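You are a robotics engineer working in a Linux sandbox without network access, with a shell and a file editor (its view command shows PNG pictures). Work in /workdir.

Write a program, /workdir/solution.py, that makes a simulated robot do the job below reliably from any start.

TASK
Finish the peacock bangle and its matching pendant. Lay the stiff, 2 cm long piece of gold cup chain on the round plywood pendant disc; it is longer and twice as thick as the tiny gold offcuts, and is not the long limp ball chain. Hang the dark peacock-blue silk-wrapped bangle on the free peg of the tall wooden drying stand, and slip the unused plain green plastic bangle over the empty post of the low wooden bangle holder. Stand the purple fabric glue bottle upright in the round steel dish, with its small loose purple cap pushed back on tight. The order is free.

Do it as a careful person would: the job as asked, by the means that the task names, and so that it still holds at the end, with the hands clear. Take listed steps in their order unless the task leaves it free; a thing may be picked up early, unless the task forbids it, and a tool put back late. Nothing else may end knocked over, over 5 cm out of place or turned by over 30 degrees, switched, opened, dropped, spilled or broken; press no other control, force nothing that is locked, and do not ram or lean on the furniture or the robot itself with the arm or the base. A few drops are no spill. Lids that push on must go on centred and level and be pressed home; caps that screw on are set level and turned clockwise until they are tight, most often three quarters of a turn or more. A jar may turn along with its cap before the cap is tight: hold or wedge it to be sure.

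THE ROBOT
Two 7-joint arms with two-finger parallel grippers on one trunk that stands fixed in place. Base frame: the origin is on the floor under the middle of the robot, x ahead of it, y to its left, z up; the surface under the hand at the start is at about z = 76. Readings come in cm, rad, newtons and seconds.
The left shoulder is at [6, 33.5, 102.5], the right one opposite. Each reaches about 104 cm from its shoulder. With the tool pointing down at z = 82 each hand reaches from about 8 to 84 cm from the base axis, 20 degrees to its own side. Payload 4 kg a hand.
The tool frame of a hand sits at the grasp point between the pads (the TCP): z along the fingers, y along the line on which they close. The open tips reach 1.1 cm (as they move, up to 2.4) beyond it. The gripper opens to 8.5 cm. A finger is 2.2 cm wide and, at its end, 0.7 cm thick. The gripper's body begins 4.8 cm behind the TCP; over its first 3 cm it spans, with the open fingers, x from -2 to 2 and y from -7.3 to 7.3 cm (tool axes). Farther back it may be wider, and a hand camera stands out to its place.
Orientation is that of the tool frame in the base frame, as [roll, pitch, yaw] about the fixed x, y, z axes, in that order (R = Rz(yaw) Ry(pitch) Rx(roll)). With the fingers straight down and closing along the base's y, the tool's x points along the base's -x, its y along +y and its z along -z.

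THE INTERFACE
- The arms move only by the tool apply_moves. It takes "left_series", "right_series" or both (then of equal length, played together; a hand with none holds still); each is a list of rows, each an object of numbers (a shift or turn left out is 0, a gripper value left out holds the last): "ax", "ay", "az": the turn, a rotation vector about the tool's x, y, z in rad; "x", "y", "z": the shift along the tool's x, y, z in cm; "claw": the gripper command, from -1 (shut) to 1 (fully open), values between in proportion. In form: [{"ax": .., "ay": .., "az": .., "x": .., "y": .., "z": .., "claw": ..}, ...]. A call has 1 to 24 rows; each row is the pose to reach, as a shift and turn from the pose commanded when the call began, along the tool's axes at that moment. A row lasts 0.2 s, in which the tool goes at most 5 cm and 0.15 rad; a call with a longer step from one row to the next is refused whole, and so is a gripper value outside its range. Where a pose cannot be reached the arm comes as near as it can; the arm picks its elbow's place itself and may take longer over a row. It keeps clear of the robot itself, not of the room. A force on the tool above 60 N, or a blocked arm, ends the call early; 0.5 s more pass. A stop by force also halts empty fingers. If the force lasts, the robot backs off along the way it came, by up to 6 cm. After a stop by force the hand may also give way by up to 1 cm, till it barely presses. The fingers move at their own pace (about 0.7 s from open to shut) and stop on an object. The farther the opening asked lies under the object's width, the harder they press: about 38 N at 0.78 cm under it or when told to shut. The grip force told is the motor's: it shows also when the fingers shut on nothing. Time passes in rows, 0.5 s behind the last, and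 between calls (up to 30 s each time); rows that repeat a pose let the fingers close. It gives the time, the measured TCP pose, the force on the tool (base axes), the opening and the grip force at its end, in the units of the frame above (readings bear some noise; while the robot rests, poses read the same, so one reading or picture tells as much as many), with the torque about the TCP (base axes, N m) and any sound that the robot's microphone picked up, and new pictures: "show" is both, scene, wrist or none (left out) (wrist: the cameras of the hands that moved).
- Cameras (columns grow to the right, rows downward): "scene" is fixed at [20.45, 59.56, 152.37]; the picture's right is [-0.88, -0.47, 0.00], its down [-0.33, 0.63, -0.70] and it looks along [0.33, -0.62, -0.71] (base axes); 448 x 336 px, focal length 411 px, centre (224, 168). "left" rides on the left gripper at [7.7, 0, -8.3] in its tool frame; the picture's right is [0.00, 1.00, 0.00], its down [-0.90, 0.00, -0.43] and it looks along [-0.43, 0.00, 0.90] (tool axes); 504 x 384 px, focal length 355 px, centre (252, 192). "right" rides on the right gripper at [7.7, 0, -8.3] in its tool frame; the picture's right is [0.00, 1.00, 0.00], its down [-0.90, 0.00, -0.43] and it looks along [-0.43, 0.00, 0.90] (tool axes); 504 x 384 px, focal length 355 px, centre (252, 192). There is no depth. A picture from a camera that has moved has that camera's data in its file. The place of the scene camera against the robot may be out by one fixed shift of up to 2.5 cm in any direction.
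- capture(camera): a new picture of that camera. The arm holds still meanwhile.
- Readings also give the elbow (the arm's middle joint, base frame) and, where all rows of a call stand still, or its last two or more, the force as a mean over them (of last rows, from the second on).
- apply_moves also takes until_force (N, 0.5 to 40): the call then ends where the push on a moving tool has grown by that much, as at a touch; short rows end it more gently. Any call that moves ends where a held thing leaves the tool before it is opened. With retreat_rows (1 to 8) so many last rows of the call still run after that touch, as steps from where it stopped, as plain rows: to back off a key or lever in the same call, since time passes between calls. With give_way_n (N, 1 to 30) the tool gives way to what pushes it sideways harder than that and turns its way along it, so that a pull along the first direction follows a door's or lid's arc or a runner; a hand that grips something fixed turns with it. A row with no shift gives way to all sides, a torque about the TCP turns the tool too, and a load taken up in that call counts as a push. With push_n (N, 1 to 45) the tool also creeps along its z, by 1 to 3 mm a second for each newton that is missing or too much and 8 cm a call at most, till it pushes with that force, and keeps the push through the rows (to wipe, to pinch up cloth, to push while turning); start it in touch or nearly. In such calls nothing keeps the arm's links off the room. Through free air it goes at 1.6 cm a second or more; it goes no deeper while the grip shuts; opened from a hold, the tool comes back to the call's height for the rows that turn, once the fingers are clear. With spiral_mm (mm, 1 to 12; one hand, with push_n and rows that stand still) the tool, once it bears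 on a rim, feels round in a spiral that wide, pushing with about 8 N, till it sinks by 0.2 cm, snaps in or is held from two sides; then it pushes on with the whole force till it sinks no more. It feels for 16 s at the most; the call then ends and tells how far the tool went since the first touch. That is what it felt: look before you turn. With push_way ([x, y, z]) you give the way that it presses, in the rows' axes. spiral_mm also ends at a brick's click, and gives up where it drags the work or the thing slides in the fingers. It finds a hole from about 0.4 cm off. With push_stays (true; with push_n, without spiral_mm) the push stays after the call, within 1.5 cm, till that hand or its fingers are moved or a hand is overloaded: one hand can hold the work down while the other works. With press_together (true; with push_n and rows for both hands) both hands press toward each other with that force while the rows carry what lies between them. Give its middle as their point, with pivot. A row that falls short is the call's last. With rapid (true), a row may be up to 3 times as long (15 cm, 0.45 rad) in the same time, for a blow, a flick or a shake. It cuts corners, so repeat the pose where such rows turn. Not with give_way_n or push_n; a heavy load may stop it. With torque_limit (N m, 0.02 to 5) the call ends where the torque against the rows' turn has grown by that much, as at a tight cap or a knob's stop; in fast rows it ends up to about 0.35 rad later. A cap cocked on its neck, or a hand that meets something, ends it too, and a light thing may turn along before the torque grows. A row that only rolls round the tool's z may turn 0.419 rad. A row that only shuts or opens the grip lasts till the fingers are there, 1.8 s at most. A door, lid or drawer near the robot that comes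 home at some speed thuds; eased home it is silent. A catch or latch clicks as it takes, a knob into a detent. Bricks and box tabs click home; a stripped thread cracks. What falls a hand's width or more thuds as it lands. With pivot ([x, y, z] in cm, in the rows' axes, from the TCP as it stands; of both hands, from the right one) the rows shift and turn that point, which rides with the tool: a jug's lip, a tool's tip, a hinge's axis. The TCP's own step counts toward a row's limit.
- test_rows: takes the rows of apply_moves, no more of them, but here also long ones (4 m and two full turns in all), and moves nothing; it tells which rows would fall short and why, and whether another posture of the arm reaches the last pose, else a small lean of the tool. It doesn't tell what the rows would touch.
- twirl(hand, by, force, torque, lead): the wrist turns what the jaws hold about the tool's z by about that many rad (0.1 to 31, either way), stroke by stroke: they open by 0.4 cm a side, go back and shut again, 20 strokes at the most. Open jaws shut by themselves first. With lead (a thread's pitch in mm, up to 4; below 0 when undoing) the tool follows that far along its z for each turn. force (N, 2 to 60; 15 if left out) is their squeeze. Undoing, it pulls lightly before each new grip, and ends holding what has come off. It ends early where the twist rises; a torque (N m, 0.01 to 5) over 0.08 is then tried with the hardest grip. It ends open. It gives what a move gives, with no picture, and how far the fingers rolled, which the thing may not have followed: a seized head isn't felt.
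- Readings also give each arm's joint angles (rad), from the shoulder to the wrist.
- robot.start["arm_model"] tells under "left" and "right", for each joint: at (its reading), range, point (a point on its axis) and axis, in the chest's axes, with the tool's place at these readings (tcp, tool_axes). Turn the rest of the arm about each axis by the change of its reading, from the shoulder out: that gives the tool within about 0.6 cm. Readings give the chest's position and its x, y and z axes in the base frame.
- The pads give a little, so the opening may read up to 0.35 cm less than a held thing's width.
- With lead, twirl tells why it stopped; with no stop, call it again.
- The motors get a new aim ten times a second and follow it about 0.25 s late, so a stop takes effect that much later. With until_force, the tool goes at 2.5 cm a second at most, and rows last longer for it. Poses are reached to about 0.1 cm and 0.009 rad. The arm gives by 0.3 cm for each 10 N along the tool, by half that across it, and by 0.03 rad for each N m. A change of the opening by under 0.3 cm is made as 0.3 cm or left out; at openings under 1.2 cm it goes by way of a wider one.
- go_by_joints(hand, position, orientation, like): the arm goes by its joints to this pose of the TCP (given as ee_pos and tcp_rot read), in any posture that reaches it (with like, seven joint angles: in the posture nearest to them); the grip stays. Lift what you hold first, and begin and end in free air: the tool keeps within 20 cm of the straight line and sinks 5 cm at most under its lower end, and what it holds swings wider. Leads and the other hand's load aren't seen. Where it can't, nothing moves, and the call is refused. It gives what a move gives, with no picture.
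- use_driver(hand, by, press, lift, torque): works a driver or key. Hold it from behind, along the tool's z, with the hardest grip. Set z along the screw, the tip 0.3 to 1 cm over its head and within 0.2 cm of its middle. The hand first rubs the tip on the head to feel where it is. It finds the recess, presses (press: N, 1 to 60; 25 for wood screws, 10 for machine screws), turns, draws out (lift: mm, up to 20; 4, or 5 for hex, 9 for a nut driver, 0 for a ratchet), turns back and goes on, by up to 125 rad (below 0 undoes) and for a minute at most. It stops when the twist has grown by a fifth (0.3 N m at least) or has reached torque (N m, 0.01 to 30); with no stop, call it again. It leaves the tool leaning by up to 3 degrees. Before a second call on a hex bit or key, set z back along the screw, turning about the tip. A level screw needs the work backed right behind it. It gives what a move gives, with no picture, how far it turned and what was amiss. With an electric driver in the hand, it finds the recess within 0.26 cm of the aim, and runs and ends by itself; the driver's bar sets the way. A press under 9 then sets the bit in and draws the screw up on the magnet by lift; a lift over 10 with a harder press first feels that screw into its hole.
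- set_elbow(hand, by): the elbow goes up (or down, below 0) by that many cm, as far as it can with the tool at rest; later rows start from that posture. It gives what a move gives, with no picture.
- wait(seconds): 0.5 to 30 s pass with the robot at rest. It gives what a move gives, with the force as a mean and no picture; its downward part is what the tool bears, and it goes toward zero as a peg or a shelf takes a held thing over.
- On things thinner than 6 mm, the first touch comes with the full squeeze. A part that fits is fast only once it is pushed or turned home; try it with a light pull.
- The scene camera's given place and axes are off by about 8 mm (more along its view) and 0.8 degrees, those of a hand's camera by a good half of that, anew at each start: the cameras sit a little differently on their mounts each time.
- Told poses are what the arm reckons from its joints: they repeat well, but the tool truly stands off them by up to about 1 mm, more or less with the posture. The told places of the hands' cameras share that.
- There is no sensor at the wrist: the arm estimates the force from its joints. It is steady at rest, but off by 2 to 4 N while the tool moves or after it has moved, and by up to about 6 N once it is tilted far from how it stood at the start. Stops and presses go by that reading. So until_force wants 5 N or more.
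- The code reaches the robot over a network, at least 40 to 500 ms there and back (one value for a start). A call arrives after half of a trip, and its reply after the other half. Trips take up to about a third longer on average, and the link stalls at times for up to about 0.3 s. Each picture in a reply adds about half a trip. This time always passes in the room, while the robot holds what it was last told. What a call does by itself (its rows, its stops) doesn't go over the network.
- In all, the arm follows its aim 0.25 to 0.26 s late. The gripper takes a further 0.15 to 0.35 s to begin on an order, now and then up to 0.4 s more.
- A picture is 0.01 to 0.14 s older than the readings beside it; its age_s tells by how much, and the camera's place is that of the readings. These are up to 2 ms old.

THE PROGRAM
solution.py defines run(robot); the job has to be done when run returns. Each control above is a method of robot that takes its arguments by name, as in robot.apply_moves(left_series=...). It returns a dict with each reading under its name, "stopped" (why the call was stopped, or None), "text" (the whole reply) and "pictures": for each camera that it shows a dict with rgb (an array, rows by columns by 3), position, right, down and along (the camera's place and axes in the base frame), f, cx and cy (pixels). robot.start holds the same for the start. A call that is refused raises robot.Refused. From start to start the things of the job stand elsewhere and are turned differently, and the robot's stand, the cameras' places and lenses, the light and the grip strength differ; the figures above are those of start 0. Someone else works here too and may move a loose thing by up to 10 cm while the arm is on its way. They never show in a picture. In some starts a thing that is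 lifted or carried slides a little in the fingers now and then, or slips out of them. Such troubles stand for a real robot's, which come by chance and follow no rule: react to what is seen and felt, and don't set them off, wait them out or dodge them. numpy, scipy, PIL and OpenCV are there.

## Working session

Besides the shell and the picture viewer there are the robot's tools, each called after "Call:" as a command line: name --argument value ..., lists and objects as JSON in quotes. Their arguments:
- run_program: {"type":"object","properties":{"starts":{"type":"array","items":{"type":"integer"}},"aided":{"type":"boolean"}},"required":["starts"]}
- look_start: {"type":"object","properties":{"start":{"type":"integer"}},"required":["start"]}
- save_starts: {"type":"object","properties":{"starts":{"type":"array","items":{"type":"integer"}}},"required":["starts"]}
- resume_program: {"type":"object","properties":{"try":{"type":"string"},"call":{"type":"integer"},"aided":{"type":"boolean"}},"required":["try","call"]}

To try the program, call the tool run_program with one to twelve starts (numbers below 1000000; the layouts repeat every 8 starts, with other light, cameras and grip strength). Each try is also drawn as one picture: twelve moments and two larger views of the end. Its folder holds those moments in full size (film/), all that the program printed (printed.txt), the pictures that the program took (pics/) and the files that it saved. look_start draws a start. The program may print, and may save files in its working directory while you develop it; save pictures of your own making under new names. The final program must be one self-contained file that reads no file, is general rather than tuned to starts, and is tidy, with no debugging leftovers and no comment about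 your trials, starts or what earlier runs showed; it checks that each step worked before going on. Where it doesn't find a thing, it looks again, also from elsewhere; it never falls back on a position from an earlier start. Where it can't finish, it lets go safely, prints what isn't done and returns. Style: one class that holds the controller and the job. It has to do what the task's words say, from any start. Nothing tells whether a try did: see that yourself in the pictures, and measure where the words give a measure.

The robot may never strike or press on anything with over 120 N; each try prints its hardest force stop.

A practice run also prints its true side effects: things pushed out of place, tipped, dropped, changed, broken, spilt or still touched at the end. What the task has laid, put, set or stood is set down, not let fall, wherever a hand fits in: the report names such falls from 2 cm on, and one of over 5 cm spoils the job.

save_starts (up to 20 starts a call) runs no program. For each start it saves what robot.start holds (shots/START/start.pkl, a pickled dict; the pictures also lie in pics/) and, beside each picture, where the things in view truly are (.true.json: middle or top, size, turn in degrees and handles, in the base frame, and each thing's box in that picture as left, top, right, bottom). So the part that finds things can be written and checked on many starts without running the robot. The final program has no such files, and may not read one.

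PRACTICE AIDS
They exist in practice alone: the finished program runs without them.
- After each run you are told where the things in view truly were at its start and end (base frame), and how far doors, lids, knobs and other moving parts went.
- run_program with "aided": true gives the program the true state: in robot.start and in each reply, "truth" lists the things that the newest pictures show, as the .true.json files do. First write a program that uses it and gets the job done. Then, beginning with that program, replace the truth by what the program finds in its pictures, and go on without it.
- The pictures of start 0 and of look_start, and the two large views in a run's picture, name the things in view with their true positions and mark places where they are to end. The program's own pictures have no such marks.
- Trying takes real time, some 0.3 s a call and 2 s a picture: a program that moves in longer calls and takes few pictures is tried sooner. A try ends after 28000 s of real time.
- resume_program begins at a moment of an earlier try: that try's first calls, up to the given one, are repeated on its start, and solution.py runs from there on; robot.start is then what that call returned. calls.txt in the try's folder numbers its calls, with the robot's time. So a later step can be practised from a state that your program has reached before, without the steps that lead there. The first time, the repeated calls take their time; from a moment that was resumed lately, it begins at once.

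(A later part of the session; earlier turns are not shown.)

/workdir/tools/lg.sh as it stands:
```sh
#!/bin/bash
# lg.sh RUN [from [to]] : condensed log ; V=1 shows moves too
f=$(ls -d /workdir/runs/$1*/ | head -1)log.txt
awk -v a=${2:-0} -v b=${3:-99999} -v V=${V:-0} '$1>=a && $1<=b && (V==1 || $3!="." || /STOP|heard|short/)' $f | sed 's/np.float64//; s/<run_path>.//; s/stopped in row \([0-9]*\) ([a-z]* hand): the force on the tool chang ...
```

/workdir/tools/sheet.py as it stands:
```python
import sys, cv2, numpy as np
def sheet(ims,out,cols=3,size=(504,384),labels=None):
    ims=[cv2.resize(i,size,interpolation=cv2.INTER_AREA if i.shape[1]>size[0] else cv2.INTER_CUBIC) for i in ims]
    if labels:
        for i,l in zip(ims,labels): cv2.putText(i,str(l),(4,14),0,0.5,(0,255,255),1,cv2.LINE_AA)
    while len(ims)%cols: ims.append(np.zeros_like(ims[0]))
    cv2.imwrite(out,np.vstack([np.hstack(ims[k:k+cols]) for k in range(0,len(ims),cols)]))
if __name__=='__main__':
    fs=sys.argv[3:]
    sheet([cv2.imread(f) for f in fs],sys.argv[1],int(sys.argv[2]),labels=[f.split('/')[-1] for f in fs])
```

```bash
cd /workdir; tail -qn1 runs/013*/log.txt; echo ---12; tools/lg.sh 013_start12 62 | grep -v 'v0.00' | awk '$1<330' | cut -c1-140 | grep -v 'd \[0. 0. 0.\]' | head -90
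```

```text
251   419 END cpu 28
528   842 END cpu 73
614  1033 END cpu 47
---12
 68 96 CAL table 76.13
 68 96 PLAN bottle ('left', (0.9))
 68 96 == pick bottle
 74 121 FIT bottle [63.22 0.31 78.03] ax [-1. -0.09 0.] d [-0.02 -0.03 0.] 1deg m0.84 v0.97 c0.26
 77 126 FIT bottle [63.87 0.56 78.03] ax [-0.99 -0.1 0.] d [0.64 0.25 0.] 1deg m0.42 v0.97 c0.41
 77 126 SETBACK Setback: it has moved
 79 130 PLAN bottle ('left', (0.8))
 79 130 == pick bottle
 83 134 FIT bottle [63.17 0.26 78.03] ax [-1. -0.08 0.] d [-0.69 -0.3 0.] 1deg m0.83 v0.97 c0.27
 86 139 FIT bottle [63.75 0.42 78.03] ax [-1. -0.09 0.] d [0.58 0.16 0.] 0deg m0.47 v0.97 c0.39
 88 142 == lift 
 90 144 FIT bottle hand [63.81 0.43 81.63] ax [-1. -0.09 -0.02] d [0.11 0.01 0.32] 2deg m0.56 v0.84 c0.21
 90 144 == put bottle
101 165 FIT bottle hand [81.22 -12.44 89.29] ax [-0.03 0.02 1.] d [0.47 -0. -0.33] 2deg m0.76 v0.72 c0.02
101 165 FIT dish [81.43 -12.77 78.18] ax [0. 0. 1.] d [0.15 -0.31 0.] 0deg m0.91 v0.44 c0.03
102 167 == bring_in bottle
106 172 FIT dish [81.46 -12.78 78.18] ax [0. 0. 1.] d [0.03 -0.01 0.] 0deg m0.84 v0.27 c0.06
106 172 FIT bottle hand [81.51 -12.84 83.98] ax [-0.01 0.01 1.] d [0.01 -0. 0.03] 1deg m0.81 v0.42 c0.01
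106 172 == release 
111 178 FIT bottle [81.64 -12.72 83.99] ax [-0. -0.01 1.] d [0.14 0.12 0.] 1deg m0.79 v0.51 c0.00
111 178 PLAN cap ('left', (0.5))
111 178 == pick cap
118 198 set_elbow l 0 [44.47 9.5 88.36] hd-73 t55 w2.96 g0.1 F [2 -1 1] q [-0.2 0.6 -0.3 2.3 1.5 -0.8 -0.2] e136 
120 200 FIT cap [47.09 1.02 77.63] ax [0. 0. 1.] d [0.17 -0. 0.] 0deg m0.97 v1.00 c0.09
123 205 FIT cap [47.13 1. 77.63] ax [0. 0. 1.] d [0.04 -0.03 0.] 0deg m0.94 v1.00 c0.36
125 208 == lift 
127 209 FIT cap hand [47.32 0.41 80.93] ax [-0.07 0.23 0.97] d [-0.24 0. 0.9] 14deg m0.43 v0.82 c0.15
127 209 == put cap
137 228 FIT cap hand [80.58 -12.1 95.14] ax [-0.27 0.15 0.95] d [-0.33 -0.04 -1.5] 17deg m0.64 v0.51 c0.02
137 228 FIT bottle [81.55 -12.78 84.13] ax [0. 0. 1.] d [-0.09 -0.07 0.] 0deg m0.60 v0.43 c0.00
137 228 == set_aside 
144 248 . l 21 {'until_force': 5} [52.4 -0.18 79.95] hd-31 t24 w1.12 g27.9 F [3 -1 2] q [1. 0.8 0.6 1.9 2. -0.4 -2.2] e132 STOP r18 touch
144 248 == release 
146 251 SETBACK Setback: it cannot be put in its place with this grip
147 253 PLAN cap ('right', (0.5))
147 253 == pick cap
151 263 set_elbow l 0 [42.02 55.94 112.19] hd29 t20 w3.01 g0.2 F [2 -1 1] q [1. 0.1 1.7 1.7 2.9 -1.1 -2.9] e144 
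156 273 FIT cap [51.94 -0.49 78.08] ax [-0. 0. 1.] d [-0.11 -0.53 0.] 0deg m0.68 v1.00 c0.10
159 277 FIT cap [52.22 -0.47 78.08] ax [-0. 0. 1.] d [0.28 0.02 0.] 0deg m0.68 v1.00 c0.14
161 280 == release 
163 284 SETBACK Setback: the fingers did not close on it
164 285 == look_round 
172 302 set_elbow r 0 [52.24 -14.03 104.55] hd90 t40 w8.51 g0.0 F [-2 -1 2] q [-0.3 0.5 -0.3 1.6 -0.6 1.2 1.8] e140 
176 307 FIT green [68.47 -5.28 76.73] ax [0. 0. 1.] d [-0.04 0.02 0.] 0deg m0.89 v1.00 c0.00
176 307 FIT peacock [69.92 14.38 76.78] ax [0. 0. 1.] d [-0.07 0.17 0.] 0deg m0.61 v1.00 c0.09
176 307 FIT stand [45.99 -24.88 84.88] ax [1. 0.01 0.] d [0.05 0.01 0.] 0deg m0.93 v0.34 c0.02
176 307 FIT holder [46.58 30.92 80.68] ax [1. -0.01 0.] d [-0.36 0.06 0.] 0deg m0.76 v0.19 c0.05
176 307 FIT dish [80.95 -12.57 78.18] ax [0. 0. 1.] d [-0.51 0.21 0.] 0deg m0.98 v0.15 c0.00
176 307 FIT disc [42.2 8.91 76.28] ax [0. 0. 1.] d [-0.07 0.01 0.] 0deg m0.99 v1.00 c0.01
176 307 FIT chain [66.34 5.77 76.3] ax [0.62 0.79 0.] d [-0.04 0.06 0.] 0deg m0.46 v1.00 c0.15
176 307 PLAN cap ('right', (1.7))
176 307 == pick cap
181 318 FIT cap [53.18 -0.71 76.69] ax [0.86 -0.49 -0.09] d [0.1 -0.11 0.] 2deg m0.87 v1.00 c0.00
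184 322 FIT cap [53.28 -0.83 76.69] ax [0.88 -0.46 -0.09] d [0.1 -0.12 0.] 2deg m0.75 v1.00 c0.09
186 325 == lift 
188 327 FIT cap hand [53.3 -0.89 80.78] ax [0.89 -0.46 -0.] d [0. 0.03 -0.05] 5deg m0.80 v0.80 c0.00
188 327 == put cap
190 332 . r 21 [74.13 -10.75 97.74] hd22 t41 w0.00 g22.6 F [-2 0 0] q [0.2 0.6 -0.2 1.5 0.2 0.3 -0.3] e137 STOP stopped in row 21 (right han
190 332 SETBACK Setback: the right hand was stopped: stopped in row 21 (right hand): the held thing left the tool; the commanded pose is now
191 334 == look_round 
202 352 FIT bottle [81.46 -12.71 84.13] ax [0. 0. 1.] d [-0.1 0.08 0.] 0deg m0.87 v0.58 c0.00
202 352 FIT green [68.5 -5.33 76.73] ax [0. 0. 1.] d [-0.01 -0.03 0.] 0deg m0.89 v1.00 c0.00
202 352 FIT peacock [69.97 14.32 76.78] ax [0. 0. 1.] d [-0.03 0.11 0.] 0deg m0.49 v1.00 c0.04
202 352 FIT dish [81.3 -12.51 78.18] ax [0. 0. 1.] d [-0.16 0.27 0.] 0deg m0.91 v0.64 c0.08
202 352 FIT chain [66.35 5.8 76.3] ax [0.6 0.8 0.] d [-0.03 0.09 0.] 0deg m0.60 v1.00 c0.00
202 352 SEARCH cap not found
202 352 == survey 
208 364 set_elbow l 0 [46.62 35. 115.56] hd16 t19 w8.51 g0.1 F [1 -2 3] q [1.5 0.3 2. 1.6 2.8 -1.3 -3.] e142 left hand out of reach, approac
216 376 set_elbow l 0 [62.77 7.71 113.68] hd-34 t30 w8.51 g0.1 F [2 -2 2] q [0.7 0.4 0.5 1.2 2.7 -1.1 -2.7] e141 
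226 385 TEST left left hand would fall short: row 4, 5, 6, 7, 8, 9, 10 (row 4: joint 7 at its end (1 is at the shoulder); short by 0.3 cm an
228 396 go_by_joints l 0 [71.1 24.89 112.19] hd36 t32 w8.51 g0.1 F [2 -2 1] q [0.3 0.6 -0. 0.9 0.5 1.3 -1.] e137 
271 450 FIT bottle [81.45 -12.75 84.13] ax [0. 0. 1.] d [-0.1 0.04 0.] 0deg m0.83 v0.47 c0.01
271 450 FIT green [68.49 -5.33 76.73] ax [0. 0. 1.] d [-0.02 -0.02 0.] 0deg m0.88 v1.00 c0.01
271 450 FIT peacock [70. 14.25 76.78] ax [0. 0. 1.] d [0.01 0.03 0.] 0deg m0.69 v1.00 c0.11
271 450 FIT stand [45.89 -25.02 84.88] ax [1. -0. 0.] d [-0.04 -0.13 0.] 0deg m0.95 v0.51 c0.01
271 450 FIT holder [46.84 30.91 80.68] ax [1. 0. 0.] d [-0.1 0.06 0.] 0deg m0.96 v0.73 c0.02
271 450 FIT dish [81.28 -12.46 78.18] ax [0. 0. 1.] d [-0.18 0.33 0.] 0deg m0.91 v0.60 c0.07
271 450 FIT disc [42.34 8.8 76.28] ax [0. 0. 1.] d [0.07 -0.1 0.] 0deg m0.97 v0.59 c0.01
271 450 FIT chain [66.36 5.68 76.3] ax [0.64 0.77 0.] d [-0.02 -0.03 0.] 0deg m0.78 v1.00 c0.01
271 450 PLAN cap None
271 450 PLAN cap None
271 450 SETBACK Setback: no hand can get at it
272 454 == look_round 
281 469 set_elbow l 0 [92.16 5.32 98.54] hd0 t60 w8.51 g0.1 F [1 0 3] q [0.6 1. 0.4 0.9 0.4 0.3 -0.9] e124 
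285 472 PLAN cap None
285 472 PLAN cap None
285 472 SETBACK Setback: no hand can get at it
286 475 PLAN green ('right', (0.9))
286 475 == pick green
294 497 FIT green [68.51 -5.33 76.73] ax [0. 0. 1.] d [0.02 -0. 0.] 0deg m0.92 v1.00 c0.00
```

```bash
cd /workdir; cat > tools/fs.py <<'EOF'
import sys,glob,subprocess
run=glob.glob('/workdir/runs/%s*'%sys.argv[1])[0]
fs=[sorted(glob.glob(run+'/fits/%s*'%a))[0] for a in sys.argv[2:]]
subprocess.run(['python3','/workdir/tools/sheet.py','/workdir/view/a.png','3']+fs)
EOF
python3 tools/fs.py 013_start12 077_bottle 090_bottle 123_cap 127_cap 136_cap 137_cap 156_cap 188_cap 285_cap; V=1 tools/lg.sh 013_start12 123 135 | cut -c1-110;  tools/lg.sh 013_start12 271 271 | grep cap
```

```text
123 205 FIT cap [47.13 1. 77.63] ax [0. 0. 1.] d [0.04 -0.03 0.] 0deg m0.94 v1.00 c0.36
124 206 . l 3 [46.73 2.37 79.31] hd-73 t55 w2.96 g0.1 F [3 -1 3] q [0. 0.9 -0.3 2.2 1.1 -0.8 0.1] e128 
125 208 . l 1 [46.73 2.37 79.32] hd-73 t55 w1.12 g27.9 F [3 -1 2] q [0. 0.9 -0.3 2.2 1.1 -0.8 0.1] e128 
125 208 == lift 
126 209 . l 5 [46.73 2.35 83.34] hd-73 t55 w1.12 g27.8 F [3 -3 1] q [-0. 0.8 -0.3 2.2 1.1 -0.7 -0.] e131 
127 209 FIT cap hand [47.32 0.41 80.93] ax [-0.07 0.23 0.97] d [-0.24 0. 0.9] 14deg m0.43 v0.82 c0.15
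127 209 == put cap
129 215 . l 20 [80.56 -11.96 99.97] hd-30 t41 w1.12 g27.7 F [0 -1 2] q [0.7 1. 0.6 0.6 2.5 -0.9 -2.9] e124 
130 216 . l 3 [80.4 -12.05 97.02] hd-30 t41 w1.12 g27.1 F [2 -2 3] q [0.7 1. 0.6 0.7 2.4 -0.8 -2.9] e123 
131 217 . r 1 [42.08 -56.07 112.27] hd-30 t20 w8.51 g0.0 F [0 0 0] q [0.2 0. 0.8 1.7 -0. 1.1 0.1] e145 
133 222 . r 21 [64.43 -39.7 112.18] hd69 t57 w8.51 g0.1 F [-3 -1 1] q [-0.4 0.7 0.4 1.1 -1.2 1.8 1.4] e134 
134 226 . r 13 [76.83 -30.7 112.18] hd75 t90 w8.51 g0.0 F [-2 1 3] q [-0.4 1.1 0.1 0.7 -1.6 1.8 1.8] e120 
135 228 . r 7 [76.82 -30.67 95.35] hd75 t90 w8.51 g0.1 F [-3 0 4] q [-0.4 1.4 0.1 0.7 -1.6 1.8 2.1] e111 
271 450 FIT cap [113.2 5.37 76.69] ax [-0.37 0.92 -0.09] d [0. 0. 0.] 0deg m0.88 v0.93 c0.49
271 450 PLAN cap None
271 450 PLAN cap None
```

View /workdir/view/a.png

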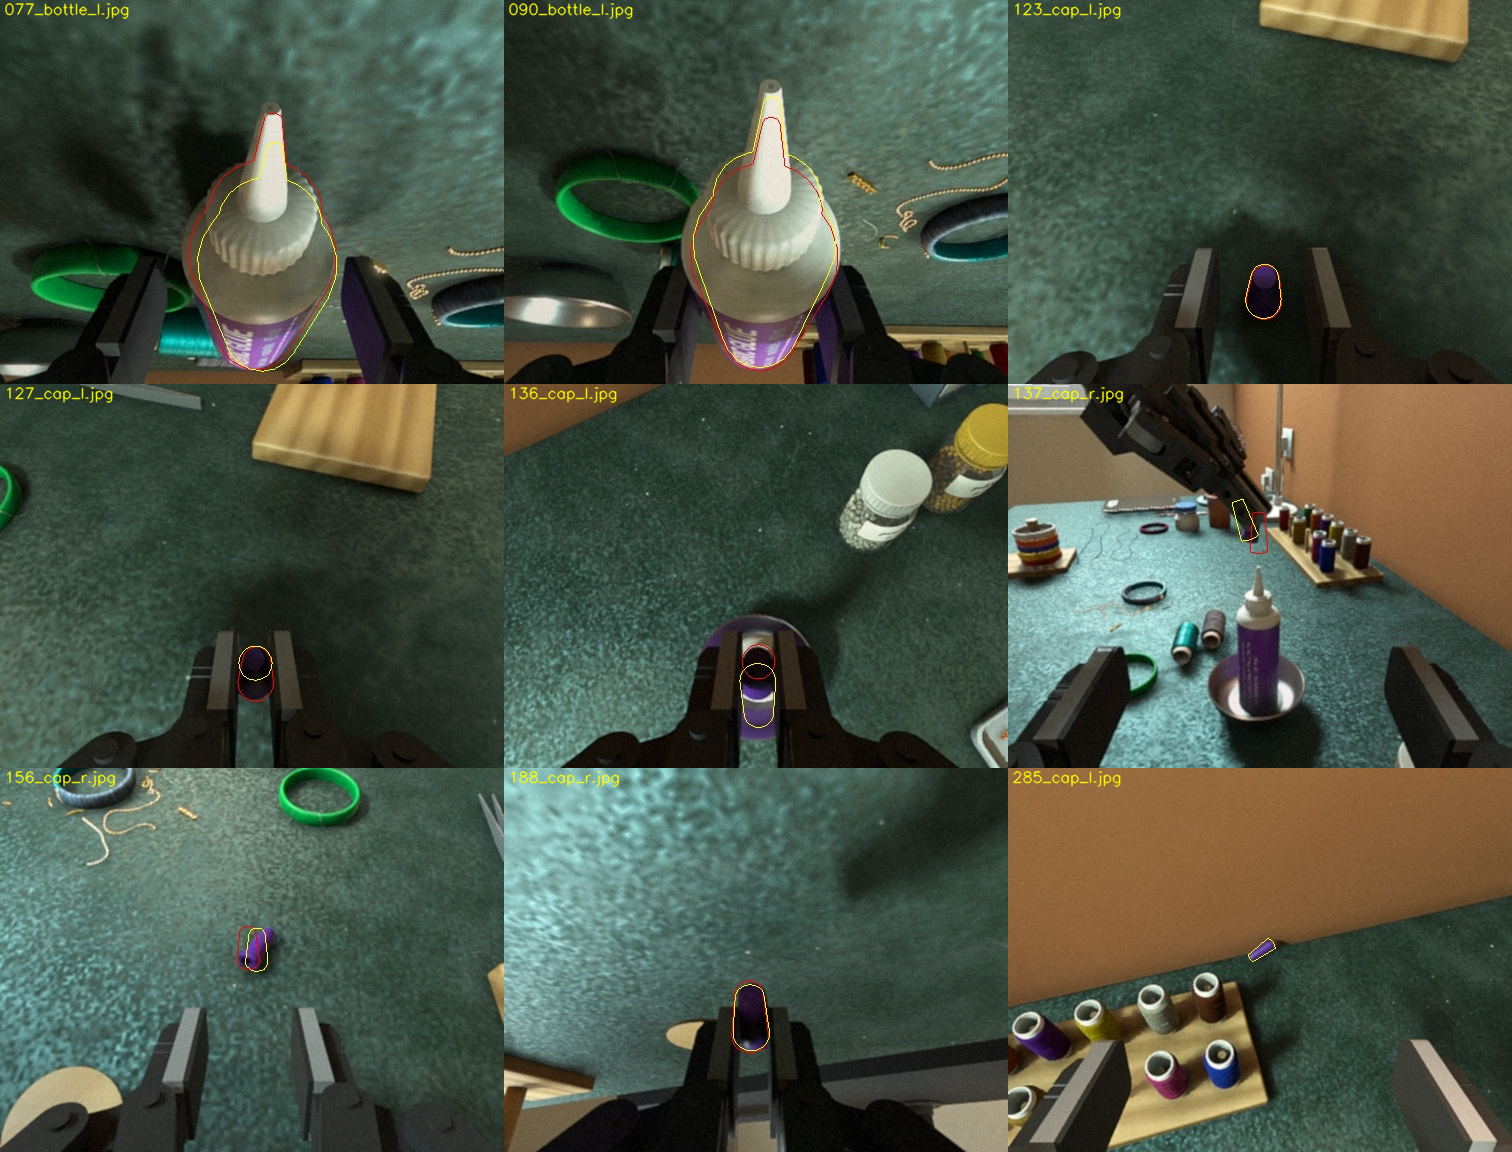

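```bash
cd /workdir; n=$(grep -n 'PLAN peacock' runs/013_start12/log.txt | head -1 | awk '{print $1}' | cut -d: -f2); V=1 tools/lg.sh 013_start12 325 400 | grep -v 'v0.00' | grep -E 'peacock|SETB|STOP|w5\.|w6\.|==|stand' | cut -c1-130 | head -48; echo; tools/lg.sh 013_start9 90 160 | cut -c1-140 | grep -v v0.00 | head -32
```

```text
336 577 FIT peacock [70.28 14.12 76.78] ax [0. 0. 1.] d [0.28 -0.12 0.] 0deg m0.64 v0.37 c0.08
336 577 PLAN peacock ('left', (3.4))
336 577 == pick peacock
341 591 FIT peacock [70.1 14.3 76.78] ax [0. 0. 1.] d [0.1 0.05 0.] 0deg m0.72 v1.00 c0.14
344 595 FIT peacock [70.07 14.31 76.78] ax [0. 0. 1.] d [-0.02 0.01 0.] 0deg m0.75 v0.80 c0.06
346 598 . l 1 [69.07 14.53 78.58] hd-13 t56 w5.95 g5.3 F [4 -2 6] q [0.9 1.2 0.8 2. 0.3 -0.9 -1.] e119 
346 598 == lift 
347 600 . l 5 [69.04 14.54 82.47] hd-13 t56 w5.89 g2.9 F [0 0 3] q [0.9 1.1 0.9 2. 0.4 -0.8 -1.] e123 
348 600 FIT peacock hand [70.36 14.25 80.28] ax [0.08 -0.02 1.] d [-0.14 -0.02 0.48] 5deg m0.65 v0.73 c0.06
348 600 == put peacock
350 603 . l 21 [65.73 10.01 105.08] hd-13 t53 w5.73 g0.1 F [1 -1 4] q [0.6 0.3 0.2 1.9 1.3 0.1 -1.2] e142 STOP stopped in row 11 (
350 603 SETBACK Setback: the left hand was stopped: stopped in row 11 (left hand): the held thing left the tool; the commanded pos
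351 605 == look_round 
364 627 FIT stand [46.23 -25.18 84.88] ax [1. 0.01 0.] d [0.34 -0.16 0.] 0deg m0.90 v0.10 c0.01
364 627 FIT peacock [55.8 15.09 76.78] ax [0. 0. 1.] d [0. 0. 0.] 0deg m0.78 v1.00 c0.00
364 627 PLAN peacock ('left', (3.2))
364 627 == pick peacock
369 641 FIT peacock [55.76 15.09 76.78] ax [0. 0. 1.] d [-0.04 0.01 0.] 0deg m0.74 v1.00 c0.03
372 646 FIT peacock [55.61 14.96 76.78] ax [0. 0. 1.] d [-0.15 -0.14 0.] 0deg m0.80 v1.00 c0.36
374 650 . l 1 [55.9 15.48 78.77] hd-118 t43f w5.89 g4.3 F [4 -1 5] q [-0. 1.1 -0. 1.3 -0.7 1.3 -0.7] e123 
374 650 == lift 
375 652 . l 5 [55.86 15.42 82.68] hd-118 t43f w5.89 g3.9 F [2 -1 0] q [-0. 1. -0. 1.3 -0.6 1.4 -0.8] e125 
376 652 FIT peacock hand [55.34 14.47 80.51] ax [-0.02 -0.05 1.] d [-0.23 -0.01 0.46] 3deg m0.87 v0.96 c0.30
376 652 == put peacock
378 658 . l 21 [39.78 -20.93 102.53] hd-29 t17 w5.89 g4.0 F [2 -2 2] q [1.1 0.6 0. 1.1 0.1 1.2 -1.3] e136 
379 659 . l 6 [35.3 -30.44 102.37] hd-0 t24 w5.89 g4.0 F [1 -2 3] q [1.3 1. 0.1 0.5 0.3 1.6 -1.3] e127 
380 659 FIT peacock hand [36.93 -30.43 100.38] ax [-0.94 0.01 0.35] d [0. -0.01 0.15] 1deg m0.68 v0.97 c0.30
380 659 FIT stand [46.02 -24.98 84.88] ax [1. -0. 0.] d [0.13 0.04 0.] 0deg m0.93 v0.77 c0.00
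381 662 . l 6 [35.39 -30.42 93.47] hd-0 t24 w5.89 g4.1 F [2 -2 4] q [1.3 1. 0.1 0.8 0.3 1.3 -1.4] e127 
382 662 FIT peacock hand [36.95 -30.4 91.42] ax [-0.94 0. 0.35] d [-0.11 -0. 0.03] 1deg m0.69 v0.97 c0.07
382 662 FIT stand [46.05 -24.99 84.88] ax [1. 0.01 0.] d [0.03 -0.01 0.] 0deg m0.96 v0.28 c0.00
383 664 . l 6 [35.46 -30.24 93.56] hd-28 t28 w5.89 g4.3 F [2 -3 0] q [1.3 0.8 0.1 1.2 0.3 0.9 -1.5] e132 
384 664 FIT peacock hand [37.07 -30.73 91.5] ax [-0.94 0.09 0.34] d [-0.01 -0. 0.09] 1deg m0.83 v0.97 c0.11
384 664 FIT stand [46.06 -24.87 84.88] ax [1. -0. 0.] d [0.01 0.12 0.] 0deg m0.98 v0.18 c0.00
385 666 . l 4 [35.52 -29.81 93.49] hd-28 t29 w5.89 g3.6 F [3 -4 3] q [1.4 0.8 0.1 1.2 0.3 0.8 -1.5] e133 
385 666 == bring_in peacock
386 670 . l 17 {'until_force': 8} [42.92 -29.88 93.57] hd-29 t29 w5.89 g3.2 F [2 -1 2] q [1.2 0.8 0.1 1.1 0.3 0.8 -1.4] e131 
387 672 . l 9 {'until_force': 5} [42.94 -29.86 92.18] hd-28 t29 w5.89 g4.2 F [2 -3 4] q [1.2 0.8 0.1 1.1 0.3 0.8 -1.4] e131 
388 672 FIT stand [46.11 -24.94 84.88] ax [1. 0.02 0.] d [0.04 -0.07 0.] 0deg m0.93 v0.28 c0.01
388 672 FIT peacock hand [44.57 -30.42 89.98] ax [-0.94 0.09 0.32] d [-0.08 0. 0.15] 1deg m0.77 v0.75 c0.08
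388 672 == release 
392 678 FIT peacock [45.98 -30.68 88.86] ax [-0.98 0.2 -0.05] d [1.42 -0.26 -1.11] 23deg m0.86 v0.80 c0.09
392 678 == pick chain

 92 147 FIT bottle hand [87.57 -13.05 89.17] ax [-0.02 0.01 1.] d [0.34 -0. -0.35] 1deg m0.78 v0.74 c0.11
 92 147 FIT dish [87.73 -13.22 78.21] ax [0. 0. 1.] d [0.06 -0.11 0.] 0deg m0.91 v0.47 c0.02
 93 149 == bring_in bottle
 95 154 . l 11 {'until_force': 5} [86.56 -12.49 83.8] hd-30 t57 w3.85 g42.5 F [0 -1 -2] q [0.5 1.2 0.1 0.9 -1.1 0. 1.] e117 STOP r11 touch
 97 154 FIT dish [87.78 -13.23 78.21] ax [0. 0. 1.] d [0.05 -0.01 0.] 0deg m0.88 v0.28 c0.03
 97 154 FIT bottle hand [87.83 -13.22 84.1] ax [-0.01 0.01 1.] d [0.06 -0. -0.] 0deg m0.85 v0.44 c0.03
 97 154 == release 
102 160 FIT bottle [87.89 -13.11 84.12] ax [-0.01 -0.01 1.] d [0.06 0.12 0.02] 1deg m0.86 v0.51 c0.02
102 160 PLAN cap ('right', (0.4))
102 160 == pick cap
110 181 FIT cap [51.95 5.88 77.66] ax [0. 0. 1.] d [-0.18 0.03 0.] 0deg m0.88 v1.00 c0.00
113 186 FIT cap [51.98 5.85 77.66] ax [0. 0. 1.] d [0.03 -0.03 0.] 0deg m0.89 v1.00 c0.01
115 188 == lift 
117 190 FIT cap hand [51.99 5.81 82.01] ax [-0.07 -0.02 1.] d [0.26 0.02 -0.16] 4deg m0.72 v0.80 c0.00
117 190 == put cap
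120 198 set_elbow r 0 [86.65 -13.47 98.66] hd15 t51 w1.12 g43.1 F [2 0 1] q [0.1 0.8 -0.3 1.2 -2.6 -0.3 2.8] e131 
128 211 FIT cap hand [87.65 -13.21 94.11] ax [-0.18 -0.05 0.98] d [-0.26 -0. -0.1] 10deg m0.70 v0.43 c0.27
128 211 FIT bottle [87.86 -13.24 84.16] ax [0. 0. 1.] d [-0.04 -0.13 0.] 0deg m0.96 v0.45 c0.25
131 213 FIT cap hand [87.86 -13.23 94.25] ax [-0.01 -0.01 1.] d [0.01 0.01 -0.05] 0deg m0.69 v0.43 c0.24
131 213 FIT bottle [87.87 -13.19 84.16] ax [0. 0. 1.] d [0.02 0.05 0.] 0deg m0.94 v0.44 c0.25
132 215 == bring_in cap
134 219 . r 11 {'until_force': 5} [87.28 -13.29 93.03] hd15 t40 w1.08 g43.1 F [1 0 2] q [0. 1. -0.5 1. -2.4 -0.6 2.8] e125 STOP r6 touch
134 219 SETBACK Setback: it met something short of its place
136 222 == put cap
149 245 FIT cap hand [87.88 -13.23 94.14] ax [-0. -0. 1.] d [-0.07 0.01 0.06] 0deg m0.71 v0.44 c0.25
149 245 FIT bottle [87.12 -13.32 84.16] ax [0. 0. 1.] d [-0.76 -0.13 0.] 0deg m0.97 v0.44 c0.25
152 247 FIT cap hand [87.08 -13.26 94.16] ax [-0. 0. 1.] d [-0.01 0.01 0.] 0deg m0.72 v0.44 c0.18
152 247 FIT bottle [87.12 -13.4 84.16] ax [0. 0. 1.] d [0.01 -0.08 0.] 0deg m0.94 v0.44 c0.25
155 249 FIT cap hand [87.13 -13.45 94.31] ax [-0.01 0. 1.] d [0.03 -0. 0.01] 0deg m0.74 v0.45 c0.18
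155 249 FIT bottle [87.11 -13.31 84.16] ax [0. 0. 1.] d [-0.01 0.1 0.] 0deg m0.95 v0.44 c0.26
156 251 == bring_in cap
158 255 . r 11 {'until_force': 5} [86.55 -13.42 93.09] hd15 t40 w1.08 g42.8 F [1 -1 1] q [0. 1. -0.6 1. -2.4 -0.6 2.7] e126 STOP r5 touch
```

```bash
cd /workdir; ls; wc -l src/*.py
```

```text
__pycache__
build.sh
exp
pics
runs
shots
solution.py
src
start0
tools
view
  340 src/1_head.py
   72 src/2_core.py
  317 src/3_vision.py
  200 src/4_plan.py
  115 src/5_move.py
  341 src/6_job.py
   85 src/dev.py
   20 src/resume.py
 1490 total
```

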